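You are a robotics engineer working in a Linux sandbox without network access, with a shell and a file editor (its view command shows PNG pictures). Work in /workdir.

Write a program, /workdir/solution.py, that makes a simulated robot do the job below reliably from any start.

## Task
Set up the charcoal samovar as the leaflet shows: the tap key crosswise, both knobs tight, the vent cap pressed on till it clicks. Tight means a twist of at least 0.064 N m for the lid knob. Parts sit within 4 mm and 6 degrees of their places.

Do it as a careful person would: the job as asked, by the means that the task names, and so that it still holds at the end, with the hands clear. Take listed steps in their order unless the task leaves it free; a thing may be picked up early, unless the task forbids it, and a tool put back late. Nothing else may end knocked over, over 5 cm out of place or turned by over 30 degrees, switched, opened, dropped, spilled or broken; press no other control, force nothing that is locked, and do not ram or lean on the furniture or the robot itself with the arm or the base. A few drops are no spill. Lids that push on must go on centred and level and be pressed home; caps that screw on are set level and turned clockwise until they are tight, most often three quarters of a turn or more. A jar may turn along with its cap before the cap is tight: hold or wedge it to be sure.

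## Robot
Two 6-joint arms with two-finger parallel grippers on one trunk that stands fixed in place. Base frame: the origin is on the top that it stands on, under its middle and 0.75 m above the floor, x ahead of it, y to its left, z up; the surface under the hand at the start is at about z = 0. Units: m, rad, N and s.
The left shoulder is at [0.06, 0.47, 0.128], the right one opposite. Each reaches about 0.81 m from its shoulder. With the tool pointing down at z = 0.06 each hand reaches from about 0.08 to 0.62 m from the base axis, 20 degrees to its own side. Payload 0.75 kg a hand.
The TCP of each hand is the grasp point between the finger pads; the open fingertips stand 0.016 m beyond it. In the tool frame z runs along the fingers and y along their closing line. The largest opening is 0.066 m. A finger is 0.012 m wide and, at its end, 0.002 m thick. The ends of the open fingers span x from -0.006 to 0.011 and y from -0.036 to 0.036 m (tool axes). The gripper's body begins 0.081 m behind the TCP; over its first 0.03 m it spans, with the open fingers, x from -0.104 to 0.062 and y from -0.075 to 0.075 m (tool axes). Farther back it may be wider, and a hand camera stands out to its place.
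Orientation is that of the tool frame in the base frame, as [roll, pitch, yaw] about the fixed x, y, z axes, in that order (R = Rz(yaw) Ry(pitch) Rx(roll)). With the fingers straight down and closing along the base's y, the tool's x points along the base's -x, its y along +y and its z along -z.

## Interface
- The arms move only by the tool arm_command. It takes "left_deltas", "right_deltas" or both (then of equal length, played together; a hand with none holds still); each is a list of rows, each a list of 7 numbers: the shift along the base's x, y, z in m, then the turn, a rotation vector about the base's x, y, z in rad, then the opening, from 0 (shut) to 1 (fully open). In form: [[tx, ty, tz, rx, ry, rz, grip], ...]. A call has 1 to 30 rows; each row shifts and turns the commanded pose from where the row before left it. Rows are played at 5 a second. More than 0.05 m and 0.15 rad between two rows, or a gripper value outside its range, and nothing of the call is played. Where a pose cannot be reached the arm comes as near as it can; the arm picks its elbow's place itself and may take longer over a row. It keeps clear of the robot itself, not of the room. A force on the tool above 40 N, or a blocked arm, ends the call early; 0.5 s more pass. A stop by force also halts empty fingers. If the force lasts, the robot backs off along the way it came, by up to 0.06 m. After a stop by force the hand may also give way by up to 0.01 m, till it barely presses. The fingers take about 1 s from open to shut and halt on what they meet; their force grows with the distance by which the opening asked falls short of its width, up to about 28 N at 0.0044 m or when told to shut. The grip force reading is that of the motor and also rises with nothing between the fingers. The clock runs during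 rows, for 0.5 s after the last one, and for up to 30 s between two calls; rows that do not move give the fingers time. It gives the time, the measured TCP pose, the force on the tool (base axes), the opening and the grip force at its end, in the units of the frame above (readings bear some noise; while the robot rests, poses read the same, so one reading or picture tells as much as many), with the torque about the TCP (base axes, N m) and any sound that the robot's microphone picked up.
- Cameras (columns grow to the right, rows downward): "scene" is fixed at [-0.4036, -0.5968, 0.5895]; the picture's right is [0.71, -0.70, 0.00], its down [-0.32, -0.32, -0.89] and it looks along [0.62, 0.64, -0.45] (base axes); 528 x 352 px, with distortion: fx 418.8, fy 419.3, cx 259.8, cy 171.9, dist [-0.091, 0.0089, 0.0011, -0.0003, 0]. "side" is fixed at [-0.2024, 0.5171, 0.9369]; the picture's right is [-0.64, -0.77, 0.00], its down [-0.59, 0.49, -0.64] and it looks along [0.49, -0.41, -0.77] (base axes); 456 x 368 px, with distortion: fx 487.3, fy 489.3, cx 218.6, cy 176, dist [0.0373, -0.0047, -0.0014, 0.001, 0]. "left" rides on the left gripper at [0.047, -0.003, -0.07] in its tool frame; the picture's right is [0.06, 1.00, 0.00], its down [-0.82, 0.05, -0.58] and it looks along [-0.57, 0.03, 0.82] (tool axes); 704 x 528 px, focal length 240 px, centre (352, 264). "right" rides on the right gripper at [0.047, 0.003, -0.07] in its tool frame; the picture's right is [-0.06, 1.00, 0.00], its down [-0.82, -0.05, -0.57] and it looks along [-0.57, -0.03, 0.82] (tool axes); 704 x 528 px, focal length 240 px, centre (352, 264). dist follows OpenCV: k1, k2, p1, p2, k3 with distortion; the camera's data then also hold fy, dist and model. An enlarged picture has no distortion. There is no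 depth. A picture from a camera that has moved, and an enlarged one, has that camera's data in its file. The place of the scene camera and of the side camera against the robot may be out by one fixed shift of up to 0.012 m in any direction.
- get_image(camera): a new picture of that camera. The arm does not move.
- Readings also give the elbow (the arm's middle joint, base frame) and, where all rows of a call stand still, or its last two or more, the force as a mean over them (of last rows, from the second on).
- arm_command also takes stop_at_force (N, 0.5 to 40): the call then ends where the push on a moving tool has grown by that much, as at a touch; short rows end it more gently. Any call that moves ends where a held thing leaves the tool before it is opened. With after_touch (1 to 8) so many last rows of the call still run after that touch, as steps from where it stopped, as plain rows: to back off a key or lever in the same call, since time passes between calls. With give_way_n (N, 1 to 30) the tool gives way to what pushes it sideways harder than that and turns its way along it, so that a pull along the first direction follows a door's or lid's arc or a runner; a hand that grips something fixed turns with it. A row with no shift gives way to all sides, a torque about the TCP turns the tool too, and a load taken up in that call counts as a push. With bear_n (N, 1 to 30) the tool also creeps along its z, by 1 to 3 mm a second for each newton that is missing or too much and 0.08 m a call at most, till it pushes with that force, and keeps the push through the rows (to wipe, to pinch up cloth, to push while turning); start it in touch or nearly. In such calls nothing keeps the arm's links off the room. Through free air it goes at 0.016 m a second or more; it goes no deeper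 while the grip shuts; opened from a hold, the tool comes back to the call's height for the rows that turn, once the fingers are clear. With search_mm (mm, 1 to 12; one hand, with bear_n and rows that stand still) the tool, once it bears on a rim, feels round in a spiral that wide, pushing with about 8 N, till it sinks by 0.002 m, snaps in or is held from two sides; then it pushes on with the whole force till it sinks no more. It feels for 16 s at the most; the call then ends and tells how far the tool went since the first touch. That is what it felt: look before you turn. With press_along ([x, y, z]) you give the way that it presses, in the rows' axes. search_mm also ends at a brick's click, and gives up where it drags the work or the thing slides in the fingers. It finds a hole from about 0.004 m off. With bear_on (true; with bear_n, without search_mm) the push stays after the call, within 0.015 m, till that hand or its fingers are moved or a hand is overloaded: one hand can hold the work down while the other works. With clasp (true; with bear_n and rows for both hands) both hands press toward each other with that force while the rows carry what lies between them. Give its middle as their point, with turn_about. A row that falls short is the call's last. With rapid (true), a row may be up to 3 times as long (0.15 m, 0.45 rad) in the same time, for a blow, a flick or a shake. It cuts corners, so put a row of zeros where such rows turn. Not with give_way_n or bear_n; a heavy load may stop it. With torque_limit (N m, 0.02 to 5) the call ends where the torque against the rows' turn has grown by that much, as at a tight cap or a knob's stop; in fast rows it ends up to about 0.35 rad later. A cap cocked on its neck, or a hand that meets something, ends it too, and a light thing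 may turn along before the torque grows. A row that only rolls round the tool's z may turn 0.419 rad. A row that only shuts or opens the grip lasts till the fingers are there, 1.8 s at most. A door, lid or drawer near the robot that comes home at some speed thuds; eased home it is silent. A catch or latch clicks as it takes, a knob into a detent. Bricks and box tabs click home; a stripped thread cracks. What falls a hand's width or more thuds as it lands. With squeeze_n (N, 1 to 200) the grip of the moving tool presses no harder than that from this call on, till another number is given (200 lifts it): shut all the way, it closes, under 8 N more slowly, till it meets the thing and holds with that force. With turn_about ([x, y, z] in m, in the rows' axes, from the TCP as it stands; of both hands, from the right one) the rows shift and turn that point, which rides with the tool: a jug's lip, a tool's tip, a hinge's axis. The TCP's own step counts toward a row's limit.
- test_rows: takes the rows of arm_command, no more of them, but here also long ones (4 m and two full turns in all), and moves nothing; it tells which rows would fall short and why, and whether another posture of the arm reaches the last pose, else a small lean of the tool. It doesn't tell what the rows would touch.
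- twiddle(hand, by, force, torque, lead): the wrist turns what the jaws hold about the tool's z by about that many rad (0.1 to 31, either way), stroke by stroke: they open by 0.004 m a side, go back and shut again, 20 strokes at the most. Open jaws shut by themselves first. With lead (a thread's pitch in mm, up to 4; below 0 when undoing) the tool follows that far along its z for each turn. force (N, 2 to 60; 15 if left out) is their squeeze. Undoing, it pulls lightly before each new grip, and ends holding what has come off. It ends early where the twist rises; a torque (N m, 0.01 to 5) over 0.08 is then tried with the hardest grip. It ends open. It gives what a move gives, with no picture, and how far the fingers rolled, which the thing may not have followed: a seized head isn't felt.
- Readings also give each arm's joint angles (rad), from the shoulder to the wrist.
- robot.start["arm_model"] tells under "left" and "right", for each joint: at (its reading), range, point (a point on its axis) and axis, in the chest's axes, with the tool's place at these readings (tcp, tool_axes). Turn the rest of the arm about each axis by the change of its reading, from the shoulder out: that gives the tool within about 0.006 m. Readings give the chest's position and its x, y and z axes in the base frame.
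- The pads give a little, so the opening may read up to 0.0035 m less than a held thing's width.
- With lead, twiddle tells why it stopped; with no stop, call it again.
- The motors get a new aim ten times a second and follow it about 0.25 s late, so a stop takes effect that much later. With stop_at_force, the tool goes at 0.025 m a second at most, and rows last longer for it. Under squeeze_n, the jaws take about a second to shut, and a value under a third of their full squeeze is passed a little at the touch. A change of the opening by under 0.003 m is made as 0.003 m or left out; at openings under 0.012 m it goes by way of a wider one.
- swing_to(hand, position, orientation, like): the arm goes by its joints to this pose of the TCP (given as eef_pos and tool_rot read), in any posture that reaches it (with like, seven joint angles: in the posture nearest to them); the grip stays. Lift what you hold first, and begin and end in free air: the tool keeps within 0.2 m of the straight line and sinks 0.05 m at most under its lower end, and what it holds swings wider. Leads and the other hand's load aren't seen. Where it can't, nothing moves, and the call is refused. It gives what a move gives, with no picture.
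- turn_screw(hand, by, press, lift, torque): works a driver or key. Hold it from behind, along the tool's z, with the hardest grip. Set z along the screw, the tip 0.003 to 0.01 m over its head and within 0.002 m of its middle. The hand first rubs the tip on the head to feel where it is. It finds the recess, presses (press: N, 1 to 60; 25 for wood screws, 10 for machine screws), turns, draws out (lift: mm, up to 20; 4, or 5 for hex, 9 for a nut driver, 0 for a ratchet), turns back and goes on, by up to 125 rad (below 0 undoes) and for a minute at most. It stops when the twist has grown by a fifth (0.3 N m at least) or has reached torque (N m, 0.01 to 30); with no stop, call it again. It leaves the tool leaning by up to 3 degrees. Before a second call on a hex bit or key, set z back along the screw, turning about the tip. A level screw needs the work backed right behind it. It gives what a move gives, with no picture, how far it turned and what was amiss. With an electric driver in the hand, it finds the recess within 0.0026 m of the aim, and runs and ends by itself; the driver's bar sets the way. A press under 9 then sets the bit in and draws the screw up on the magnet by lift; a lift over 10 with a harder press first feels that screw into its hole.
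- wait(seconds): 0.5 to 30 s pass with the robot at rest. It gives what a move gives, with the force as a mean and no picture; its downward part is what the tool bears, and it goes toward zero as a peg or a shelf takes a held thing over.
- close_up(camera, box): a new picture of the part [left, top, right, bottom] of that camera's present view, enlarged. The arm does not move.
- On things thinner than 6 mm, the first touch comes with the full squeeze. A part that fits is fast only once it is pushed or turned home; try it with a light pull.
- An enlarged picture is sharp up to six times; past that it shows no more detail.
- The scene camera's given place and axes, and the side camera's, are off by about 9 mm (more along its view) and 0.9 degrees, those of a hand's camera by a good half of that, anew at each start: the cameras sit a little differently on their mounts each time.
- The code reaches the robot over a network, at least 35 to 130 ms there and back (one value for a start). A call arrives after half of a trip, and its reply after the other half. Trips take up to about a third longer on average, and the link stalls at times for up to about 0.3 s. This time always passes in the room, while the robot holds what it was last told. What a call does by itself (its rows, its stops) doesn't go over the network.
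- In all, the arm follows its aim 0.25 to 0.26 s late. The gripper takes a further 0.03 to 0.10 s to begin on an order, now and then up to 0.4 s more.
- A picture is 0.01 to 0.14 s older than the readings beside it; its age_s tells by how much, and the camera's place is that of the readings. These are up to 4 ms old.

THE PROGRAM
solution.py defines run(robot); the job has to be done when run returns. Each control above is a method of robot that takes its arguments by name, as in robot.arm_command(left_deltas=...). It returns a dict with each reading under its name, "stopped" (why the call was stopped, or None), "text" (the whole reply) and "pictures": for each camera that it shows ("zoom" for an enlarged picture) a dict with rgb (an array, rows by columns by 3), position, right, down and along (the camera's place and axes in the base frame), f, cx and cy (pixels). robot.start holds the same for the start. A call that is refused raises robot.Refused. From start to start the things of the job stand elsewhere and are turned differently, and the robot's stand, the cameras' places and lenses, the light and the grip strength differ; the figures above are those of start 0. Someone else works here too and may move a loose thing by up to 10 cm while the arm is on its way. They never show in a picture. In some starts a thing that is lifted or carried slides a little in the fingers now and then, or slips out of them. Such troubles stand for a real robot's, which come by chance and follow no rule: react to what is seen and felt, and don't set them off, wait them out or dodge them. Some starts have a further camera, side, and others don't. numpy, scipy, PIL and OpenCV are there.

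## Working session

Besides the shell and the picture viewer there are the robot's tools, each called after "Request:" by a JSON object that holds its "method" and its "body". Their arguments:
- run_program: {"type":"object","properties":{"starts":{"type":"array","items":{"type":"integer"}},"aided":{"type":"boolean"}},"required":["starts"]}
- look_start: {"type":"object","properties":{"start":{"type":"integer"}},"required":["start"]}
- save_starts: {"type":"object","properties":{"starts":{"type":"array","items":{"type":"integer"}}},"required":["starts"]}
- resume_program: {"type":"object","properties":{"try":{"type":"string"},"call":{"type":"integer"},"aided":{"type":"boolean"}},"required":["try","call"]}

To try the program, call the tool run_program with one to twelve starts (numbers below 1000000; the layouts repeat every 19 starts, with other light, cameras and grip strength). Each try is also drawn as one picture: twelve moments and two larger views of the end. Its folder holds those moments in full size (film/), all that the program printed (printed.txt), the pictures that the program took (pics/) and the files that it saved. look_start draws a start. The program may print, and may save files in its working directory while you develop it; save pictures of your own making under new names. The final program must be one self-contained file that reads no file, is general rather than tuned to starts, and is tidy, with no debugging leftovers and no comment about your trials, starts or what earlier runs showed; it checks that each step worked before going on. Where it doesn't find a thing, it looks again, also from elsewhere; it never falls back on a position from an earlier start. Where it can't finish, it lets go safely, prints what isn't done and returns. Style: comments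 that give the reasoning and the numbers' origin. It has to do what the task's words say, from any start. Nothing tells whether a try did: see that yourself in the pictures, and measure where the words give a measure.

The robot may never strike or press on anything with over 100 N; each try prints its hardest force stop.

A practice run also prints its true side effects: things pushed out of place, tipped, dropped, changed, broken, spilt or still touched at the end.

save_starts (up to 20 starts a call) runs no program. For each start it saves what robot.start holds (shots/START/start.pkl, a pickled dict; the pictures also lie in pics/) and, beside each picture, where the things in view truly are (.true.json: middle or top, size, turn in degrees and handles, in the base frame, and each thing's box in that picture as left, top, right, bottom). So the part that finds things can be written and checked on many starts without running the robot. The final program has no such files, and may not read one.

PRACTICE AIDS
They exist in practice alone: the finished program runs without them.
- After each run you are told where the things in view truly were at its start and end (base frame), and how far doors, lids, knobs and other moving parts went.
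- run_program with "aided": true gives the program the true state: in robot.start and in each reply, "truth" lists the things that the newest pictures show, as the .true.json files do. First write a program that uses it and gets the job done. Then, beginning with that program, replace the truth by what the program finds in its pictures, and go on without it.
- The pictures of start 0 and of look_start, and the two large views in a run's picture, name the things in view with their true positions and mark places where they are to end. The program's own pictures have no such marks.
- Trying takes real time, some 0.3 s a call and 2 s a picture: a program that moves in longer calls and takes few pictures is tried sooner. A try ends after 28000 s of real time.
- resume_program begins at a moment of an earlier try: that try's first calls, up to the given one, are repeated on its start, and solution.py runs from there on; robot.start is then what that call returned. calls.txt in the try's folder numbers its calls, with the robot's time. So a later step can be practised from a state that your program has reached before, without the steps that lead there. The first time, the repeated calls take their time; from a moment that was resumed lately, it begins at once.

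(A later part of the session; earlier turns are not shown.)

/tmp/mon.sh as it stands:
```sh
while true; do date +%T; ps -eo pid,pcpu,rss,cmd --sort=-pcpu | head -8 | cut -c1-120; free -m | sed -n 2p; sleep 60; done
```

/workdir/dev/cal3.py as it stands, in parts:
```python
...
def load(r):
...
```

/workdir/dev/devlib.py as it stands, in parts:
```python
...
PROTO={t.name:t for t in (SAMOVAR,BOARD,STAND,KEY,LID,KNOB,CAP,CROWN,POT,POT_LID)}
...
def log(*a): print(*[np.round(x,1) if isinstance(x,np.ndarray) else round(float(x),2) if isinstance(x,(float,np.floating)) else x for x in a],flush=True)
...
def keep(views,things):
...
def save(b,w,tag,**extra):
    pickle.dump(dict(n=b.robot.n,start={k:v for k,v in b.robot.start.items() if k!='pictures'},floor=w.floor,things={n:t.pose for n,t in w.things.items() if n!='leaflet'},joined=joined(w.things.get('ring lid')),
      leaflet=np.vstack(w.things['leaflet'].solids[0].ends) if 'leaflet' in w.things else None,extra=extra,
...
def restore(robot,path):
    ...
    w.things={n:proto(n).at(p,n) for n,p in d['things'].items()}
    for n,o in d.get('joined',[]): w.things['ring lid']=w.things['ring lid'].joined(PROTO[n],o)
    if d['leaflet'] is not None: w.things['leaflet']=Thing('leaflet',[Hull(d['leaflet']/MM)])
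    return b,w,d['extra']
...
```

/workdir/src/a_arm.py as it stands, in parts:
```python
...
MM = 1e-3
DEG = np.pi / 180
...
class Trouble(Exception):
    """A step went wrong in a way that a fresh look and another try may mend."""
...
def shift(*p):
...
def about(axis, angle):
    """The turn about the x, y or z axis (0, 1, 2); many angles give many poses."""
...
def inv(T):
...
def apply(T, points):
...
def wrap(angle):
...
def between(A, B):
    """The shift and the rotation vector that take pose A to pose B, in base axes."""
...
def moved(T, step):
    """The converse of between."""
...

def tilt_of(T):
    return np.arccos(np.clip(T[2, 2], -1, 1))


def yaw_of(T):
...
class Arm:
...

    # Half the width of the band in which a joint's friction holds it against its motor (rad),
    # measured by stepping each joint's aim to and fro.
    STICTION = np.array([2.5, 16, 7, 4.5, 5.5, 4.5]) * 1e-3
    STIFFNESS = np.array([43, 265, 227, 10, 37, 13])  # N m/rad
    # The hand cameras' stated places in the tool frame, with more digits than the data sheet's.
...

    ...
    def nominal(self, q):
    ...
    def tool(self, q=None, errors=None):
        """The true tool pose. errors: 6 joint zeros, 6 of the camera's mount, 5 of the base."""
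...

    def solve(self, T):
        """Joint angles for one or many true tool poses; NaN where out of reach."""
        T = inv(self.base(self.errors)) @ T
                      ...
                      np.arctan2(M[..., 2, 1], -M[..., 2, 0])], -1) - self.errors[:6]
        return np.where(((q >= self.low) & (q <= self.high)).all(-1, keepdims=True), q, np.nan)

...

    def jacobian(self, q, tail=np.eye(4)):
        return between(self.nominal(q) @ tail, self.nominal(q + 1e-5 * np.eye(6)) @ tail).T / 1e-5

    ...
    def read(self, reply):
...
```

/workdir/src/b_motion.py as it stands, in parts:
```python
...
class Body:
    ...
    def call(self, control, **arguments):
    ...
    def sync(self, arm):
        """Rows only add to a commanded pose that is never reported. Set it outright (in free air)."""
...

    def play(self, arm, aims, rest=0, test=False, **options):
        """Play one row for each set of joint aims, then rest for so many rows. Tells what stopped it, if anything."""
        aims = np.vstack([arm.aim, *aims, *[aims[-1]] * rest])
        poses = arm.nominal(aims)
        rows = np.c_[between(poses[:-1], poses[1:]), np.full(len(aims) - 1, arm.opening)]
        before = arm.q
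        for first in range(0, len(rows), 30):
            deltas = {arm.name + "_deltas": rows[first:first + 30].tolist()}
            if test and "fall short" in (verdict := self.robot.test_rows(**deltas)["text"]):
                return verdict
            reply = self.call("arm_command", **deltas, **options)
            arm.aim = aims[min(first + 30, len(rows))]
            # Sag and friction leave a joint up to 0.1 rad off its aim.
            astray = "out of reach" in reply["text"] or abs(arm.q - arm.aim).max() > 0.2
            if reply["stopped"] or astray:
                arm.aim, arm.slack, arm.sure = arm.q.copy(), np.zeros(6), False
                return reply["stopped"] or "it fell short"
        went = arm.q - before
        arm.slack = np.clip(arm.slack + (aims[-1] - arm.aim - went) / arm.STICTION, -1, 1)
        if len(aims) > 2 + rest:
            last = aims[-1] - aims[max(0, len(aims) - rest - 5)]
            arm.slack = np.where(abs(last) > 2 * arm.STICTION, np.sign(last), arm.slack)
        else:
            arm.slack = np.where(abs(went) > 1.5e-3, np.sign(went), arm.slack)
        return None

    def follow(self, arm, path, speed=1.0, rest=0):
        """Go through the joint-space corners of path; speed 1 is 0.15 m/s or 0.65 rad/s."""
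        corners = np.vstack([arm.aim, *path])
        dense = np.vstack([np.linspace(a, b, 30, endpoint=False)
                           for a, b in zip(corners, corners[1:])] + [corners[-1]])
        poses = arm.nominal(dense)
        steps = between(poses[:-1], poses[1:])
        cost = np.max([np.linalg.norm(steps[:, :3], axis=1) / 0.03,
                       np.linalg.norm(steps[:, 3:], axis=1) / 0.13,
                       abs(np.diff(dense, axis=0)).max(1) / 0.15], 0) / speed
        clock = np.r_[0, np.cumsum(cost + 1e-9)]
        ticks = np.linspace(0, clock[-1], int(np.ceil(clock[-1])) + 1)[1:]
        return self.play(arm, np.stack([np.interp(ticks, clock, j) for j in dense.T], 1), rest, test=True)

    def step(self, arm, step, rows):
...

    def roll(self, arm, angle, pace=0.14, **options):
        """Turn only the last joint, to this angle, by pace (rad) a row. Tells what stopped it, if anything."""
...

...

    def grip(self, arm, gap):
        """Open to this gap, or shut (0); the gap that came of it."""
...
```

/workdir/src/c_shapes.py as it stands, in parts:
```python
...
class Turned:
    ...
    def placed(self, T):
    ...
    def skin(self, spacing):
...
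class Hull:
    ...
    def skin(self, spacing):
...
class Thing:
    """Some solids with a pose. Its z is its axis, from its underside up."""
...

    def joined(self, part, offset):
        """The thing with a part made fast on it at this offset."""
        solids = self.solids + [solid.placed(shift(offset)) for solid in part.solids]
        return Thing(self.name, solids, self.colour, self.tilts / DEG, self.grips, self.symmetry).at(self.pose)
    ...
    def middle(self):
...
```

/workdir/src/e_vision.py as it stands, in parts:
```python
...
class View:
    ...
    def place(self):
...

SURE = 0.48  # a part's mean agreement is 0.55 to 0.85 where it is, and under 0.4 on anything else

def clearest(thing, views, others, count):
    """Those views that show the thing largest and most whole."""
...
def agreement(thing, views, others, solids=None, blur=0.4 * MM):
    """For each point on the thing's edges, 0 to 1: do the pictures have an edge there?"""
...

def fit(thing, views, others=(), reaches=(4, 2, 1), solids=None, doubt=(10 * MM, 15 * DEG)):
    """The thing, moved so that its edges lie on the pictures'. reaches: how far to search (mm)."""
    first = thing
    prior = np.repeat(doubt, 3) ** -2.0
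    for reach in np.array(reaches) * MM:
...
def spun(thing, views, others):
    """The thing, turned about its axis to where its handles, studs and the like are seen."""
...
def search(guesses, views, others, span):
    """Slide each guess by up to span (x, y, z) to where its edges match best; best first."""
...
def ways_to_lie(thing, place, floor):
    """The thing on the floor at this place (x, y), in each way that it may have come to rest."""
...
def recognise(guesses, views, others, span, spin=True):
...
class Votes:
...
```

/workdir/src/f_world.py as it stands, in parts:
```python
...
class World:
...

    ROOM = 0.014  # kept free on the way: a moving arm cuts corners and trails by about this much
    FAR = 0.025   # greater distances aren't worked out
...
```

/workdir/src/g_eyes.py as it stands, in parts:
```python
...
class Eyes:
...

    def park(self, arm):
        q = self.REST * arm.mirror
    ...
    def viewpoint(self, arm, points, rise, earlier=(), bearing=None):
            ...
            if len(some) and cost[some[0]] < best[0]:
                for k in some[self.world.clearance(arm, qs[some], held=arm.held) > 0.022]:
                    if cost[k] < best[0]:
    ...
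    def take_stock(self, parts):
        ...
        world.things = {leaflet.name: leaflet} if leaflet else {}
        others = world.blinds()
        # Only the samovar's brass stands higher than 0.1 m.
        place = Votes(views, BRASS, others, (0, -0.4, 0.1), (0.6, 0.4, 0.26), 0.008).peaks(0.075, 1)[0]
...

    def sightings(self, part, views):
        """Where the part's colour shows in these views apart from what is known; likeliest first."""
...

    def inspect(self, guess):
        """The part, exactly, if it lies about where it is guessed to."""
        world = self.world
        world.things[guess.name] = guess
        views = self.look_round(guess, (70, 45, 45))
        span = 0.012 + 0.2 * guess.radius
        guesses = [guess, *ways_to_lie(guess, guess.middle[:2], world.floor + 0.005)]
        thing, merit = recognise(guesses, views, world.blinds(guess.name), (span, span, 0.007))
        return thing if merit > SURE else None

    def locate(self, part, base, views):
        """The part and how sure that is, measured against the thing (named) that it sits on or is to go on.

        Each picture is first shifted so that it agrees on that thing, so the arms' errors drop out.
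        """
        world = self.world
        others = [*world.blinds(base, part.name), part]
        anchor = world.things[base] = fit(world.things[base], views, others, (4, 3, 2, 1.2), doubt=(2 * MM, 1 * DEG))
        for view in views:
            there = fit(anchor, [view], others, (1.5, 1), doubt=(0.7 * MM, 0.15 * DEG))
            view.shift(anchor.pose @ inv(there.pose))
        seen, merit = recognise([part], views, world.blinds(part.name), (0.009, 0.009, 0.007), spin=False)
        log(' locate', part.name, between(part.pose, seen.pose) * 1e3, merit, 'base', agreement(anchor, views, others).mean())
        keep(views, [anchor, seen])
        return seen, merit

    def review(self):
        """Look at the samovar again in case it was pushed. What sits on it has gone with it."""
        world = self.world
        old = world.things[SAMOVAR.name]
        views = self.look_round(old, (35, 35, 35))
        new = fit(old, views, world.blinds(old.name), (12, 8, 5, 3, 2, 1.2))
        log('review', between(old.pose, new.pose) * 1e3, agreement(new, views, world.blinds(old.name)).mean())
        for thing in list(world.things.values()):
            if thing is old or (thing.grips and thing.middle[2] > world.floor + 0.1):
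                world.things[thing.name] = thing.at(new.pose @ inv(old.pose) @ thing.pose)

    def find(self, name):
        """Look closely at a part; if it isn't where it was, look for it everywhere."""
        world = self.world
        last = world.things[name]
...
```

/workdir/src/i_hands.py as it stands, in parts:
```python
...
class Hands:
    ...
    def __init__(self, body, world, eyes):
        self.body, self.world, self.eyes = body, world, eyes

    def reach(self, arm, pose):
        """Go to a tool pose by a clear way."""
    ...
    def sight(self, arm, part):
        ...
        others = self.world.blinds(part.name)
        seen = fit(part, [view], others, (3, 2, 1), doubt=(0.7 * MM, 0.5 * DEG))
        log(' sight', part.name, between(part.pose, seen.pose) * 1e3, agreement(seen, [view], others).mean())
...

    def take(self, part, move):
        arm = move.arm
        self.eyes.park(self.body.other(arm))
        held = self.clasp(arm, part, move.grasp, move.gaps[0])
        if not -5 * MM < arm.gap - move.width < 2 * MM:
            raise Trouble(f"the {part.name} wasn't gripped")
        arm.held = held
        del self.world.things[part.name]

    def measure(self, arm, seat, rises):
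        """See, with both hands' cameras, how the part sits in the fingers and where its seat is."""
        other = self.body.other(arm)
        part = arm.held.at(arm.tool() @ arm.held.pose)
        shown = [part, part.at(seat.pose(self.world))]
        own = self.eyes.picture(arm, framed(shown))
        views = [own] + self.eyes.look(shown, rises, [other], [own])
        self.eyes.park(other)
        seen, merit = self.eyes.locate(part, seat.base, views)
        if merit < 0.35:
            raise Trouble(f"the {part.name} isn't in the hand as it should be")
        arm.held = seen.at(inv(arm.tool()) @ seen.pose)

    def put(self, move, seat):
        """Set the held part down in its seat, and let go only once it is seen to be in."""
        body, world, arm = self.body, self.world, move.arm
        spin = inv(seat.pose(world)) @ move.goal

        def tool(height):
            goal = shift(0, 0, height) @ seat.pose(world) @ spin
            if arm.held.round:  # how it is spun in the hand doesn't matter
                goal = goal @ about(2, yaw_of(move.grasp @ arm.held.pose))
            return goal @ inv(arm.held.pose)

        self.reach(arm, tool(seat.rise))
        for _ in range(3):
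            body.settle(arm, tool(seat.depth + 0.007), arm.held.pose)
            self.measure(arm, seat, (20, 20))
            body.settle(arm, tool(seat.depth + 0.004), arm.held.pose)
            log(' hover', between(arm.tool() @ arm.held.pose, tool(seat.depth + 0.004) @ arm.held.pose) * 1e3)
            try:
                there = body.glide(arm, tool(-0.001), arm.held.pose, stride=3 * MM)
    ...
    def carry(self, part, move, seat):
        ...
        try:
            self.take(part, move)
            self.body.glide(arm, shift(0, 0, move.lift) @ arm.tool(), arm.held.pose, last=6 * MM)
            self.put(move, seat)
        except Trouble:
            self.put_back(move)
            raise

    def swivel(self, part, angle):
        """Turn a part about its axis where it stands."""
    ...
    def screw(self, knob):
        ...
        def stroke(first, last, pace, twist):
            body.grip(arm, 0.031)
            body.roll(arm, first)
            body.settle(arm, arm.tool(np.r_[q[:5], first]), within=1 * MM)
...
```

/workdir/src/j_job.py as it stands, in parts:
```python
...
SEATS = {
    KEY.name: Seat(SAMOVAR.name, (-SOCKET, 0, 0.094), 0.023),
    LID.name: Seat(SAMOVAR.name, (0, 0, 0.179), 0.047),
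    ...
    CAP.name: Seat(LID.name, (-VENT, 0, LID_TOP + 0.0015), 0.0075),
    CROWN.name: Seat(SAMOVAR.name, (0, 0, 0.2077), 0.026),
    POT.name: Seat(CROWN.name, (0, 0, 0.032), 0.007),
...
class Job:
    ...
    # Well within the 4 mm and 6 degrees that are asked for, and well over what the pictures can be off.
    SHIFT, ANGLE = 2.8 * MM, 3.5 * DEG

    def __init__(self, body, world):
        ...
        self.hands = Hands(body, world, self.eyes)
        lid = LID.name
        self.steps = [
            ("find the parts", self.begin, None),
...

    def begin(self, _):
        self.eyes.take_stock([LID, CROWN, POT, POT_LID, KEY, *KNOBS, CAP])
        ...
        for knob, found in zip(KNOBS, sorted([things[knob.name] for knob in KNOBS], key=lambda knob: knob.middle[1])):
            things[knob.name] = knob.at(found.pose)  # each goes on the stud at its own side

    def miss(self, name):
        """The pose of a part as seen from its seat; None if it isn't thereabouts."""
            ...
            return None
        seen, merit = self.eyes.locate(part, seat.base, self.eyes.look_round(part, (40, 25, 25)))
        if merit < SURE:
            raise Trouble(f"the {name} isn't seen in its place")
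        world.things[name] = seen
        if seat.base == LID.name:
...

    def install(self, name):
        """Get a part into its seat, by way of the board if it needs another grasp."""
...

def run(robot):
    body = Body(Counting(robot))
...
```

```bash
cd /workdir; cp -r src /tmp/src_bak2; python3 - <<'E'
import re
def sub(path, old, new, count=1):
    s=open(path).read(); assert s.count(old)>=1, (path, old); open(path,'w').write(s.replace(old,new) if count==0 else s.replace(old,new,count))
# ---- arm
sub('src/a_arm.py','''    # Half the width of the band in which a joint's friction holds it against its motor (rad),
    # measured by stepping each joint's aim to and fro.
    STICTION = np.array([2.5, 16, 7, 4.5, 5.5, 4.5]) * 1e-3
''','')
sub('src/a_arm.py','''    def jacobian(self''','''    def band(self, q):
        """Half the width of the band in which each joint's friction holds it against its motor (rad).

        It was measured by moving the joints to and fro. The shoulder's grows with its load.
        """
        reach = np.linalg.norm((apply(self.nominal(q), [0, 0, -0.12]) - self.shoulder)[:2])
        return np.array([2.5, 37 * reach, 7, 4, 4.5, 4]) * 1e-3

    def lead(self, q, way):
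        """The aims that bring the joints to q when they move this way. Shoulder and elbow sag by a band."""
        return q + self.band(q) * (np.sign(way) - [0, 1.15, 1.15, 0, 0, 0])

    def jacobian(self''')
s=open('src/b_motion.py').read()
a=s.index('    def play(self'); b=s.index('    def roll(self')
s=s[:a]+'''    def play(self, arm, aims, rest=0, test=False, **options):
        """Play one row for each set of joint aims, then rest for so many rows. Tells what stopped it, if anything."""
        aims = np.vstack([arm.aim, *aims, *[aims[-1]] * rest])
        poses = arm.nominal(aims)
        rows = np.c_[between(poses[:-1], poses[1:]), np.full(len(aims) - 1, arm.opening)]
        for first in range(0, len(rows), 30):
            deltas = {arm.name + "_deltas": rows[first:first + 30].tolist()}
            if test and "fall short" in (verdict := self.robot.test_rows(**deltas)["text"]):
                return verdict
            reply = self.call("arm_command", **deltas, **options)
            arm.aim = aims[min(first + 30, len(rows))]
            # Sag and friction leave a joint up to 0.1 rad off its aim.
            astray = "out of reach" in reply["text"] or abs(arm.q - arm.aim).max() > 0.2
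            if reply["stopped"] or astray:
                arm.aim, arm.slack, arm.sure = arm.q.copy(), np.zeros(6), False
                return reply["stopped"] or "it fell short"
        return None

    def insist(self, arm, aims, rest=2, **options):
        stopped = self.play(arm, aims, rest, **options)
        if stopped:
            raise Trouble(f"the {arm.name} arm was stopped: {stopped}")

    def follow(self, arm, path):
        """Go straight, in joint space, from corner to corner of the path, at 0.15 m/s or 0.65 rad/s."""
        if not arm.sure:
            self.sync(arm)
        aims = []
        for a, b in zip([arm.q, *path], path):
            poses = arm.nominal(np.linspace(a, b, 31))
            steps = np.linalg.norm(between(poses[:-1], poses[1:]).reshape(-1, 2, 3), axis=2)
            clock = np.r_[0, np.cumsum((steps / [0.03, 0.13]).max(1).clip(abs(b - a).max() / 30 / 0.15 + 1e-9))]
            shares = np.interp(np.linspace(0, clock[-1], int(clock[-1]) + 2), clock, np.linspace(0, 1, 31))
            # The first row takes up the friction. With the last, repeated, it lets the arm catch up at a corner.
            aims += [arm.lead(a + share * (b - a), b - a) for share in [*shares, 1]]
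        self.insist(arm, aims, rest=1, test=True)
        arm.slack = np.sign(b - a)

    def step(self, arm, step, rows):
        """Move the joints by this much. One that turns back first has its friction band to cross."""
        before, band = arm.q, arm.band(arm.q)
        cross = 0.85 * np.where(step != 0, np.sign(step) - arm.slack, 0) * band
        self.insist(arm, arm.aim + cross + np.linspace(0, 1, rows + 1)[1:, None] * step)
        went = arm.q - before
        arm.slack = np.where(abs(went) > 1.5e-3, np.sign(went), (arm.slack + (cross + step - went) / band).clip(-1, 1))

    def nudge(self, arm, goal, tip, slop, lax=np.zeros(3)):
        """A small step that brings the tip (a pose in the tool frame) nearer to where the goal puts it.

        Every joint that moves adds its own scatter, so only those move that are worth it, and
        none if all is as good as the slop (sideways, in height, in angle) asks. Tells if any did.
        Scatter along the direction lax counts little.
        """
        weight = 1 / np.repeat(slop, (2, 1, 3))
        miss = between(arm.tool() @ tip, goal @ tip) * weight
        J, band = arm.jacobian(arm.q + arm.errors[:6], tip) * weight[:, None], arm.band(arm.q)
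        harm = np.vstack([J[:3] - 0.8 * np.outer(lax, lax) @ J[:3], J[3:]])

        def cost(step):
            # A joint's aim comes in steps of 1.5 mrad, and its band is known to about a seventh.
            scatter = (step != 0) * (1.2e-3 + 0.15 * abs(np.sign(step) - arm.slack) * band + 0.1 * abs(step))
            return ((miss - J @ step) ** 2).sum() + ((harm * scatter) ** 2).sum()

        steps = [np.linalg.solve((J * some).T @ (J * some) + np.eye(6) / 0.1 ** 2, (J * some).T @ miss)
                 for some in itertools.product((0, 1), repeat=6)]
        step = min(steps, key=cost)
        if cost(step) > cost(steps[0]) - 1:
            return False
        self.step(arm, step, 1 + int(abs(step).max() / 0.015))
        return True

    def settle(self, arm, goal, tip=np.eye(4), within=0.4 * MM):
        """Come to rest at the goal: first in angle, since turning upsets the place, then in place."""
        for slop in ((3 * MM, 3 * MM, 0.4 * DEG), (within, 2 * within, 0.4 * DEG)):
            for _ in range(7):
                if not self.nudge(arm, goal, tip, slop):
                    break

    def glide(self, arm, goal, tip=np.eye(4), stride=0.012, last=2 * MM):
        """Go straight to the tool pose goal in ever shorter steps. Tells if it got there."""
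        first = arm.tool() @ tip
        way = between(first, goal @ tip)
        scale = np.array([1, 1, 1, 0.1, 0.1, 0.1])  # a turn counts as its arc at 0.1 m
        length = np.linalg.norm(way * scale)
        done, stalls = 0.0, 0
        while done < length - 0.7 * last:
            if not stalls:
                easy = arm.aim
            ahead = min(length, done + (2 * MM if stalls else np.clip(0.5 * (length - done), last, stride)))
            pose = moved(first, way * ahead / length) @ inv(tip)
            q = arm.solve(pose, spare=0.05)
            if not np.isfinite(q).all():
                return False
            if ahead - done > 4 * MM:
                self.step(arm, np.where(abs(q - arm.q) > 2e-3, q - arm.q, 0), 1 + int((ahead - done) / (6 * MM)))
            else:
                self.nudge(arm, pose, tip, (0.4 * MM, 0.4 * MM, 0.3 * DEG), way[:3] / length)
            now = (between(first, arm.tool() @ tip) * scale) @ (way * scale) / length
            trace('   glide', ahead * 1e3, now * 1e3, between(pose @ tip, arm.tool() @ tip) * 1e3, arm.slack)
            stalls = stalls + 1 if now - done < 0.25 * (ahead - done) else 0
            done = now
            if stalls == 4:
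                self.insist(arm, [easy])  # don't go on leaning on what is in the way
                return False
        return True

    def roll(self, arm, angle, pace=0.14, **options):
        """Turn only the last joint, to this angle, by pace (rad) a row. Tells what stopped it, if anything."""
        aims = np.tile(arm.aim, (int(abs(angle - arm.aim[5]) / pace) + 2, 1))
        aims[:, 5] = np.linspace(arm.aim[5], angle, len(aims))
        arm.slack[5] = np.sign(angle - arm.aim[5])
        return self.play(arm, aims[1:], rest=1, **options)

    def bear(self, arm, force):
        """Push down by this much more (N): the joints are springs, so each aim moves by its share of the load."""
        self.insist(arm, [arm.aim - force * arm.jacobian(arm.q)[2] / arm.STIFFNESS])

'''+s[s.index('    def grip(self'):]
open('src/b_motion.py','w').write(s)
sub('src/a_arm.py','''    def solve(self, T):
        """Joint angles for one or many true tool poses; NaN where out of reach."""''','''    def solve(self, T, spare=0):
        """Joint angles for one or many true tool poses; NaN where a joint is more than spare out of its range."""''')
sub('src/a_arm.py','((q >= self.low) & (q <= self.high))','((q >= self.low - spare) & (q <= self.high + spare))')
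# ---- shapes
sub('src/c_shapes.py','''    def joined(self, part, offset):
        """The thing with a part made fast on it at this offset."""
        solids = self.solids + [solid.placed(shift(offset)) for solid in part.solids]''','''    def joined(self, part):
        """The thing with a part made fast on it as it stands."""
        solids = self.solids + [solid.placed(inv(self.pose) @ part.pose) for solid in part.solids]''')
sub('src/a_arm.py','''def tilt_of(T):''','''def levelled(T, pivot):
    """The pose set upright, about a point given in its own frame."""
    return shift(apply(T, pivot)) @ about(2, yaw_of(T)) @ shift(-pivot)


def tilt_of(T):''')
sub('src/f_world.py','ROOM = 0.014  # kept free on the way: a moving arm cuts corners and trails by about this much','ROOM = 0.019  # kept free on the way: a moving arm strays from its line by up to half of this')
# ---- vision
sub('src/e_vision.py','''def fit(thing, views, others=(), reaches=(4, 2, 1), solids=None, doubt=(10 * MM, 15 * DEG)):
    """The thing, moved so that its edges lie on the pictures'. reaches: how far to search (mm)."""
    first = thing
    prior = np.repeat(doubt, 3) ** -2.0''','''def fit(thing, views, others=(), reaches=(4, 2, 1), solids=None, doubt=(10 * MM, 15 * DEG, 15 * DEG)):
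    """The thing, moved so that its edges lie on the pictures'.

    reaches: how far to search, round by round (mm). doubt: how unsure its place, tilt and yaw are.
    """
    first = thing
    prior = np.repeat(doubt, (3, 2, 1)) ** -2.0''')
sub('src/e_vision.py','''SURE = 0.48 ''','''FIXED = 1e-5  # as a doubt: this stays as it is
SURE = 0.48 ''')
E
grep -n "rest=\|speed" src/g_eyes.py src/i_hands.py; grep -n "STICTION" src/*.py dev/*.py
```

```text
src/g_eyes.py:30:    def go(self, arm, q, rest=0):
src/g_eyes.py:33:        stopped = self.body.follow(arm, self.world.route(arm, q), rest=rest)
src/g_eyes.py:104:                self.go(arm, q, rest=2)
src/g_eyes.py:120:                    self.go(arm, q, rest=2)
src/i_hands.py:16:        self.eyes.go(arm, q, rest=2)
src/i_hands.py:179:        self.eyes.go(arm, posture(part, height + 0.025), rest=2)
```

```bash
cd /workdir; python3 - <<'E'
def sub(path, old, new):
    s=open(path).read(); assert s.count(old)>=1, (path, old); open(path,'w').write(s.replace(old,new))
def cut(path, a, b, new):
    s=open(path).read(); i=s.index(a); j=s.index(b,i) if b else len(s); open(path,'w').write(s[:i]+new+s[j:])
g='src/g_eyes.py'
cut(g,'    def go(self','    def park(','''    def go(self, arm, q):
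        self.body.follow(arm, self.world.route(arm, q))

''')
sub(g,', rest=2)',')')
sub(g,'held=arm.held) > 0.022]','held=arm.held) > 0.024]')
cut(g,'        others = world.blinds()\n        # Only','        level = ','''        samovar = self.spot(SAMOVAR, views)
        board = BOARD.at(samovar.pose @ shift(-0.035, 0, 0))
        board = fit(board, views, [samovar, *world.blinds()], (20, 12, 6, 3, 2))
''')
sub(g,'''    def sightings(self''','''    def spot(self, samovar, views):
        """The samovar, wherever these views of the table show it. Only its brass stands higher than 0.1 m."""
        others = self.world.blinds(samovar.name)
        place = Votes(views, BRASS, others, (0, -0.4, 0.1), (0.6, 0.4, 0.26), 0.008).peaks(0.075, 1)[0]
        samovar = samovar.at(shift(*place, 0.008))
        views = clearest(samovar, views, others, 8)
        samovar = fit(samovar, views, others, (25, 18, 12, 8, 5, 3), samovar.solids[:1], (15 * MM, 1 * DEG, 1 * DEG))
        samovar = spun(samovar, views[:5], others)
        if agreement(samovar, views, others, blur=0.8 * MM).mean() < 0.35:
            raise Trouble("the samovar isn't to be seen")
        return samovar.at(levelled(samovar.pose, samovar.centre))

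    def sightings(self''')
cut(g,'    def inspect(self','    def find(self','''    def inspect(self, guess):
        """The part, exactly, if it lies about where it is guessed to."""
        world = self.world
        world.things[guess.name] = guess
        views = self.look_round(guess, (70, 45, 45))
        span = 0.012 + 0.2 * guess.radius
        ground = max(world.floor + 0.005, apply(guess.pose, guess.skin(0.005))[:, 2].min() - 0.004)
        guesses = [guess, *ways_to_lie(guess, guess.middle[:2], ground)]
        thing, merit = recognise(guesses, views, world.blinds(guess.name), (span, span, 0.007))
        log(' inspect', thing.name, thing.middle * 1e3, tilt_of(thing.pose) / DEG, merit)
        return thing if merit > SURE else None

    def locate(self, guesses, base, views, spin=False):
        """A part and how sure that is, measured against the thing (named) that it sits on or is to go on.

        Each picture is first shifted so that it agrees on that thing, so the arms' errors drop out.
        The first guess is the likely one.
        """
        world, part = self.world, guesses[0]
        if base != BOARD.name:
            others = [*world.blinds(base, part.name), part]
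            tilt = FIXED if base == SAMOVAR.name else 1 * DEG
            anchor = fit(world.things[base], views, others, (4, 3, 2, 1.2), doubt=(2 * MM, tilt, 1 * DEG))
            for view in views:
                there = fit(anchor, [view], others, (1.5, 1), doubt=(0.7 * MM, FIXED, FIXED))
                view.shift(anchor.pose @ inv(there.pose))
            log(' base', base, between(world.things[base].pose, anchor.pose) * 1e3, agreement(anchor, views, others).mean())
            if agreement(anchor, views, others).mean() < 0.37:
                keep(views, [anchor])
                raise Trouble(f"the {base} is no longer where it was")
            world.things[base] = anchor
        for some in (guesses[:1], guesses):
            seen, merit = recognise(some, views, world.blinds(part.name), (0.009, 0.009, 0.007), spin)
            if merit > 0.55:
                break
        log(' locate', part.name, between(part.pose, seen.pose) * 1e3, merit)
        keep(views, [world.things[base], seen])
        return seen, merit

    def review(self):
        """Look at the samovar again in case it was pushed. What sits on it has gone with it."""
        world = self.world
        old = world.things[SAMOVAR.name]
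        views, others = self.look_round(old, (35, 35, 35)), world.blinds(old.name)
        new = search([old], views, others, (0.03, 0.03, 0))[0]
        new = fit(new, views, others, (8, 5, 3, 2, 1.2), doubt=(10 * MM, FIXED, 15 * DEG))
        log('review', between(old.pose, new.pose) * 1e3, agreement(new, views, others).mean())
        keep(views, [new])
        if agreement(new, views, others).mean() < 0.33:
            new = self.spot(old, self.survey(self.body.arms))
        for thing in list(world.things.values()):
            if thing is old or (thing.grips and thing.middle[2] > world.floor + 0.1):
                world.things[thing.name] = thing.at(new.pose @ inv(old.pose) @ thing.pose)

''')
h='src/i_hands.py'
sub(h,', rest=2)',')')
sub(h,'doubt=(0.7 * MM, 0.5 * DEG))','doubt=(0.7 * MM, 0.5 * DEG, 0.5 * DEG))')
sub(h,'''        self.body, self.world, self.eyes = body, world, eyes
''','''        self.body, self.world, self.eyes = body, world, eyes
        self.move = None  # the latest that was begun
''')
cut(h,'    def take(self','    def swivel(self','''    def take(self, part, move):
        arm, self.move, self.body.clicked = move.arm, move, False
        self.eyes.park(self.body.other(arm))
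        held = self.clasp(arm, part, move.grasp, move.gaps[0])
        if not -5 * MM < arm.gap - move.width < 2 * MM:
            raise Trouble(f"the {part.name} wasn't gripped")
        arm.held = held
        del self.world.things[part.name]

    def measure(self, arm, seat, rises):
        """See, with both hands' cameras, how the part sits in the fingers and where its seat is."""
        other, held = self.body.other(arm), arm.held
        if not self.holds():
            raise Trouble(f"the {held.name} has slipped out of the fingers")
        # If it has slid, it has likely swung about the line between the pads.
        pads = shift(2.5 * MM, 0, 8 * MM)
        guesses = [held.at(arm.tool() @ pads @ about(1, swing * DEG) @ inv(pads) @ held.pose)
                   for swing in (0, -12, 12, -24, 24, -36, 36)]
        shown = [guesses[0], held.at(seat.pose(self.world))]
        own = self.eyes.picture(arm, framed(shown))
        views = [own] + self.eyes.look(shown, rises, [other], [own])
        self.eyes.park(other)
        seen, merit = self.eyes.locate(guesses, seat.base, views)
        if merit < 0.4:
            raise Trouble(f"the {held.name} isn't in the hand as it should be")
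        arm.held = seen.at(inv(arm.tool()) @ seen.pose)

    def put(self, move, seat):
        """Set the held part down in its seat, and let go only once it is seen to be well on its way in."""
        body, world, arm = self.body, self.world, move.arm
        spin = inv(seat.pose(world)) @ move.goal

        def tool(height):
            goal = shift(0, 0, height) @ seat.pose(world) @ spin
            if arm.held.round:  # how it is spun in the hand doesn't matter
                goal = goal @ about(2, yaw_of(move.grasp @ arm.held.pose))
            return goal @ inv(arm.held.pose)

        self.reach(arm, tool(seat.rise))
        for _ in range(3):
            body.settle(arm, tool(seat.depth + 0.007), arm.held.pose, within=1 * MM)
            self.measure(arm, seat, (20, 20))
            body.settle(arm, tool(seat.depth + 0.004), arm.held.pose)
            log(' hover', between(arm.tool() @ arm.held.pose, tool(seat.depth + 0.004) @ arm.held.pose) * 1e3)
            try:
                # It ends just short of the seat: pushing on the parts below would shift them.
                there = body.glide(arm, tool(0.5 * MM), arm.held.pose, stride=3 * MM)
                log(' down', there, between(arm.tool() @ arm.held.pose, tool(0) @ arm.held.pose) * 1e3)
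                self.measure(arm, seat, (20,))
                miss = inv(seat.pose(world) @ spin) @ arm.tool() @ arm.held.pose
                off = spin[:3, :3] @ miss[:3, 3]
                log(' miss', off * 1e3, tilt_of(miss) / DEG)
                if off[2] < max(seat.depth - 8 * MM, 4 * MM) and np.hypot(*off[:2]) < 5 * MM:
                    return self.withdraw(arm, move.gaps[1])
            finally:
                if self.holds():
                    height = tool(seat.depth + 0.007)[2, 3] - arm.tool()[2, 3]
                    body.glide(arm, shift(0, 0, height) @ arm.tool(), arm.held.pose, stride=4 * MM)
        raise Trouble(f"the {arm.held.name} doesn't go in")

    def holds(self):
        return self.move and self.move.arm.held and self.move.arm.gap > 0.3 * self.move.width

    def let_go(self):
        """After a mishap: set what is held down where it came from, and get both hands clear."""
        body, world, move = self.body, self.world, self.move
        if self.holds():
            arm, tool = move.arm, move.origin @ move.grasp
            tool = shift(move.origin[:3, 3] - (tool @ arm.held.pose)[:3, 3]) @ tool
            self.reach(arm, shift(0, 0, move.lift) @ tool)
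            body.settle(arm, shift(0, 0, move.lift) @ tool, arm.held.pose)
            body.glide(arm, tool, arm.held.pose, stride=3 * MM)
            self.withdraw(arm, move.gaps[0])
        for arm in body.arms:
            if arm.held:  # it has slipped out, and will have fallen about straight down
                lost, arm.held = arm.held.at(arm.tool() @ arm.held.pose), None
                fall = lost.middle[2] - world.floor - lost.centre[2] - 0.008
                world.things[lost.name] = lost.at(shift(0, 0, -fall) @ lost.pose, rough=True)
            if world.clearance(arm, arm.q, alone=True)[0] < 0.008:
                self.withdraw(arm, arm.gap + 0.012)

    def carry(self, part, move, seat):
        arm = move.arm
        self.take(part, move)
        if not self.body.glide(arm, shift(0, 0, move.lift) @ arm.tool(), arm.held.pose, last=6 * MM):
            raise Trouble(f"the {part.name} doesn't come up")
        self.put(move, seat)

''')
sub(h,'''        try:
            self.take(part, move)
            self.body.glide(arm, arm.tool() @ arm.held.pose @ about(2, angle) @ inv(arm.held.pose), arm.held.pose)
        finally:
            self.withdraw(arm, move.gaps[0])
''','''        self.take(part, move)
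        try:
            self.body.glide(arm, arm.tool() @ arm.held.pose @ about(2, angle) @ inv(arm.held.pose), arm.held.pose, last=1 * MM)
        finally:
            self.withdraw(arm, move.gaps[0])
''')
sub(h,'body.roll(arm, first)','body.roll(arm, first, 0.28)')
sub('src/b_motion.py','angle, pace=0.14,','angle, pace,')
j='src/j_job.py'
sub(j,'(-SOCKET, 0, 0.094), 0.023)','(-SOCKET, 0, 0.092), 0.025)')
sub(j,'(0, 0, 0.2077), 0.026)','(0, 0, 0.208), 0.026)')
cut(j,'        lid = LID.name\n','    def begin(','''        self.found = {}  # where each part lay at first
        self.steps = [
            ("find the parts", self.begin, None),
            ("put the tap key in crosswise", self.install, KEY.name),
            ("put the ring lid on", self.install, LID.name),
            ("screw the first knob tight", self.tighten, KNOBS[0].name),
            ("set the ring lid straight", self.install, LID.name),  # it turns a little with each knob
            ("screw the second knob tight", self.tighten, KNOBS[1].name),
            ("set the ring lid straight again", self.install, LID.name),
            ("press the vent cap on", self.click, CAP.name),
            ("see that the ring lid is still straight", self.close, LID.name),
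            ("put the crown on", self.install, CROWN.name),
            ("put the teapot on", self.install, POT.name),
            ("put the teapot's lid on", self.cover, POT_LID.name),
            ("see that the tap key is still crosswise", self.install, KEY.name)]

''')
sub(j,'''  # each goes on the stud at its own side
''','''  # each goes on the stud at its own side
        self.found = {name: thing.pose for name, thing in things.items()}
''')
sub(j,'''        seen, merit = self.eyes.locate(part, seat.base, self.eyes.look_round(part, (40, 25, 25)))
        if merit < SURE:
            raise Trouble(f"the {name} isn't seen in its place")
''','''        guesses = [part.at(part.pose @ T) for T in about(2, np.arange(0, part.symmetry, 15) * DEG)]
        seen, merit = self.eyes.locate(guesses, seat.base, self.eyes.look_round(part, (40, 25, 25)), spin=True)
        if merit < SURE:
            return None
''')
cut(j,'    def install(self','def run(robot','''    def flaw(self, name):
        """How far a part is turned from right in its seat; None if it isn't seated."""
        miss, part = self.miss(name), self.world.things[name]
        if miss is None:
            self.eyes.find(name)
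        elif max(np.hypot(*miss[:2, 3]), miss[2, 3]) < self.SHIFT and tilt_of(miss) < self.ANGLE:
            return 0 if part.round else wrap(yaw_of(miss) * 360 / part.symmetry) * part.symmetry / 360
        return None

    def bring(self, name, seat):
        """Carry a part to a seat, or to a spot on the board if it needs another grasp for that."""
        world, part = self.world, self.world.things[name]
        move, final = plan(world, part, seat.pose(world), seat.rise)
        log(name, move.arm.name, final, move.cost, 'lean', np.arccos(-move.grasp[2, 2]) / DEG, np.array(move.gaps) * 1e3)
        self.hands.carry(part, move, seat if final else self.rest(move.goal))

    def rest(self, pose):
        return Seat(BOARD.name, (inv(self.world.things[BOARD.name].pose) @ pose)[:3, 3], 0)

    def install(self, name):
        """See to it that a part is in its seat and the right way round."""
        for _ in range(6):
            turned = self.flaw(name)
            if turned is None:
                self.bring(name, SEATS[name])
            elif abs(turned) > self.TURN:
                self.hands.swivel(self.world.things[name], -turned)
            else:
                return
        raise Trouble(f"the {name} doesn't stay in its place")

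    def fasten(self, name, height):
        """From now on the part is one with the lid."""
        things = self.world.things
        lid = things[LID.name]
        things[LID.name] = lid.joined(things.pop(name).at(lid.pose @ shift(*SEATS[name].offset[:2], height)))

    def tighten(self, name):
        self.install(name)
        self.hands.screw(self.world.things[name])
        miss = self.miss(name)
        if miss is None or miss[2, 3] > -0.002:
            raise Trouble(f"the {name} has stopped short of the lid")
        self.fasten(name, LID_TOP)

    def click(self, name):
        self.install(name)
        if not self.body.clicked:
            self.hands.press(self.world.things[name])
        self.fasten(name, LID_TOP + 0.001)

    def close(self, name):
        """From now on the lid is one with the samovar: with its knobs it is the better landmark from above."""
        self.install(name)
        things = self.world.things
        things[SAMOVAR.name] = things[SAMOVAR.name].joined(things.pop(name))

    def cover(self, name):
        """Put the teapot's lid on. If the teapot has turned meanwhile, the lid comes off again to free its neck."""
        self.install(name)
        turned = self.flaw(POT.name)
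        if turned is None or abs(turned) > self.TURN + 1.5 * DEG:
            self.bring(name, self.rest(self.found[name]))
            raise Trouble("the teapot has shifted")

    def attempt(self, step, name):
        """Do a step; after a mishap, look at things afresh and begin it again. Tells if it got done."""
        for tries in range(6):
            try:
                if tries and name:
                    self.hands.let_go()
                    self.eyes.review()
                    base, things = SEATS[name].base, self.world.things
                    if base in SEATS and things[name].middle[2] < things[base].middle[2]:
                        self.install(base)
                step(name)
                return True
            except (Trouble, self.body.robot.Refused) as trouble:
                print("Mishap:", trouble)
        return False

    def work(self, first=0):
        for k, (what, step, name) in list(enumerate(self.steps))[first:]:
            if not self.attempt(step, name):
                print("Not done:", "; ".join(what for what, _, _ in self.steps[k:]))
                with contextlib.suppress(Trouble, self.body.robot.Refused):
                    self.hands.let_go()
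                break
            print("Done:", what)
            save(self.body, self.world, f's{k + 1}', found=self.found)
        for arm in self.body.arms:
            with contextlib.suppress(Trouble, self.body.robot.Refused):
                self.eyes.park(arm)


''')
sub(j,'    SHIFT, ANGLE = 2.8 * MM, 3.5 * DEG','    SHIFT, ANGLE, TURN = 2.8 * MM, 3.5 * DEG, 2.5 * DEG')
d='dev/devlib.py'
sub(d,"joined=joined(w.things.get('ring lid')),","solids={n:w.things[n].solids for n in ('ring lid','samovar') if n in w.things},")
sub(d,"    for n,o in d.get('joined',[]): w.things['ring lid']=w.things['ring lid'].joined(PROTO[n],o)\n","""    for n,o in d.get('joined',[]): l=w.things['ring lid']; w.things['ring lid']=l.joined(PROTO[n].at(l.pose@shift(o)))
    for n,so in d.get('solids',{}).items(): t=w.things[n]; w.things[n]=Thing(n,so,t.colour,t.tilts/DEG,t.grips,t.symmetry).at(t.pose)
""")
sub(d,"_K=[0]","TRACE=[0]\ndef trace(*a):\n    if TRACE[0]: log(*a)\n_K=[0]")
E
cat > solution.py <<'E'
import sys; sys.path.insert(0,'/workdir/dev')
from devlib import *
def run(robot):
    TRACE[0]=1
    b,w,_=restore(robot,'/workdir/runs/035_start1/s1.state'); j=Job(b,w); j.steps=j.steps[:3]; j.work(1)
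E
python3 -c "
import sys; sys.path.insert(0,'dev'); import devlib"; (nohup bash /tmp/mon.sh > /tmp/mon.log 2>&1 &)
```

```text
(no output)
```

Request:
{"method": "resume_program", "body": {"try": "035_start1", "call": 166}}

```text
start 1: the program ran to its end; ended at 617 s after 217 calls; force stops 0; side effects: none; picture: runs/037_start1/film.png
truly, at the start (base frame, m): tap key middle [0.13, 0.15, 0.041], turned -90.0 degrees; ring lid middle [0.262, 0.326, 0.023], turned -50.0 degrees; samovar crown middle [0.062, 0.267, 0.025], turned 47.0 degrees; small teapot middle [0.344, -0.222, 0.046], turned -64.0 degrees; small teapot lid middle [0.169, -0.279, 0.024], turned 37.0 degrees; lid knob middle [0.196, 0.171, 0.021], turned -1.0 degrees; lid knob middle [0.115, -0.13, 0.024], turned -90.0 degrees; steam vent cap middle [0.153, -0.124, 0.017], turned 50.0 degrees; charcoal samovar middle [0.219, 0.025, 0.125], turned -90.0 degrees; tea board middle [0.225, 0.025, 0.017], turned -90.0 degrees; charcoal samovar leaflet middle [0.489, 0.311, 0.133], turned -90.0 degrees
truly, at the end (base frame, m): tap key middle [0.14, 0.024, 0.131], turned -90.0 degrees; ring lid middle [0.259, 0.025, 0.202], turned -89.0 degrees; samovar crown middle [0.062, 0.267, 0.025], turned 46.0 degrees; small teapot middle [0.344, -0.223, 0.046], turned -64.0 degrees; small teapot lid middle [0.169, -0.279, 0.024], turned 37.0 degrees; lid knob middle [0.196, 0.173, 0.02], turned 72.0 degrees; lid knob middle [0.115, -0.13, 0.024], turned -90.0 degrees; steam vent cap middle [0.157, -0.125, 0.016], turned -9.0 degrees; charcoal samovar leaflet middle [0.489, 0.311, 0.133], turned -90.0 degrees
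]
   glide 3.0 4.32 [ 0.2  1.4 -1.3 13.6  2.6  1. ] [ 0.6  1.   1.   1.  -1.   0.9]
   glide 7.32 6.05 [ 0.2 -0.1  1.3 10.4  8.8 -0.5] [ 1.   1.   1.  -1.  -1.   0.6]
   glide 9.05 9.47 [ 0.4 -0.1 -0.4 13.8 12.7 -0.5] [ 0.4  1.   1.  -1.  -1.   0.5]
   glide 12.47 15.14 [ 0.5  0.  -2.7 22.  16.6 -0.4] [ 0.4  0.9  1.  -1.  -1.   0.6]
   glide 18.14 15.28 [ 0.5 -0.   2.8 21.8 17.2  1.6] [ 0.4  0.9  1.  -1.  -1.  -1. ]
   glide 17.28 17.59 [ 0.7 -0.1 -0.3 23.7 18.3  1.5] [ 0.3  1.   1.  -0.9 -1.  -1. ]
   glide 20.59 21.86 [ 0.6 -0.7 -1.3 27.1 20.4  0.5] [ 0.4  0.9  1.  -1.  -1.  -1. ]
   glide 24.86 22.71 [ 0.5 -0.4  2.1 29.2 21.6 -0.3] [ 0.4  0.9  1.  -1.  -1.  -1. ]
   glide 25.71 26.53 [ 0.4 -0.7 -0.8 32.7 24.2 -0.5] [ 0.4  0.9  1.  -0.8 -1.  -1. ]
   glide 29.53 31.93 [ 0.2 -1.1 -2.4 36.1 28.2 -0.8] [ 0.3  0.9  1.  -1.  -1.  -1. ]
   glide 34.93 35.55 [ 0.3 -1.4 -0.6 38.3 29.9 -1. ] [ 0.4  0.9  1.  -1.  -1.  -1. ]
   glide 38.55 35.69 [ 0.4 -1.2  2.8 39.2 28.4  3.2] [ 0.7  0.9  1.   1.  -1.  -1. ]
   glide 37.69 35.66 [ 0.5 -1.1  2.  39.6 28.5  4.1] [ 0.6  0.9  1.   1.  -1.  -0.8]
   glide 37.66 35.81 [ 0.5 -1.1  1.8 39.7 28.5  4.1] [ 0.6  0.9  1.   1.  -1.  -0.8]
   glide 37.81 39.24 [ 0.2 -1.3 -1.5 42.4 31.2  3. ] [ 0.6  0.9  1.  -1.  -1.  -0.9]
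   glide 42.24 43.98 [ 0.2 -1.1 -1.8 47.7 34.3  3. ] [ 0.5  0.9  1.  -0.9 -1.  -0.9]
   glide 46.98 46.84 [ 0.7 -0.7  0.1 -5.  11.3  0.6] [ 0.2 -1.   1.  -1.  -1.  -0.8]
   glide 49.41 47.49 [  0.5  -0.5   1.9 -10.3  10.1  -0.1] [ 0.1 -1.   1.  -0.8 -1.  -0.9]
   glide 49.73 48.09 [  0.2  -0.5   1.6 -10.   10.4  -0.2] [ 0.3 -1.   1.  -0.8 -1.  -0.8]
   glide 50.09 50.12 [-0.6 -0.1 -0.  -7.5 11.2 -1.2] [ 0.9 -1.   1.  -0.9 -1.  -0.6]
   glide 51.97 50.79 [-0.3  0.3  1.2 -4.9  1.7  0.4] [-1. -1.  1.  1. -1. -1.]
 down True [ 0.3 -0.3 -1.7  4.9 -1.7 -0.4]
 base samovar [ 0.3  0.2 -1.5  0.  -0.   6. ] 0.62
 locate ring lid [-0.1 -0.2 -0.4  3.5 -2.1 19.4] 0.67
 miss [-0.7 -0.   2.8] 0.08
   glide 12.0 13.02 [ 0.6 -0.3  1.1  1.8  3.3  3.2] [-1.   1.  -1.  -1.   1.  -0.9]
   glide 24.01 21.8 [  2.4   1.3  -2.1   5.9 -10.2  -2.2] [-1.  1. -1.  1.  1.  1.]
   glide 28.4 31.28 [-0.7  0.5  2.8 -6.1  3.7  4.7] [-1.  1. -1. -1.  1. -1.]
   glide 35.0 34.93 [-0.6 -0.2 -0.1 -6.2  4.  -4.9] [-0.7  1.  -1.  -0.8  1.   1. ]
 base samovar [ -0.8   0.    3.2  -0.   -0.  -14.1] 0.55
 locate ring lid [-0.8  0.7  0.9  0.2  1.3 -6. ] 0.76
check ring lid [-0.7  0.6  0.5] 0.08 1.25
Done: put the ring lid on
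saved s3 at call 381 t 610.5
```

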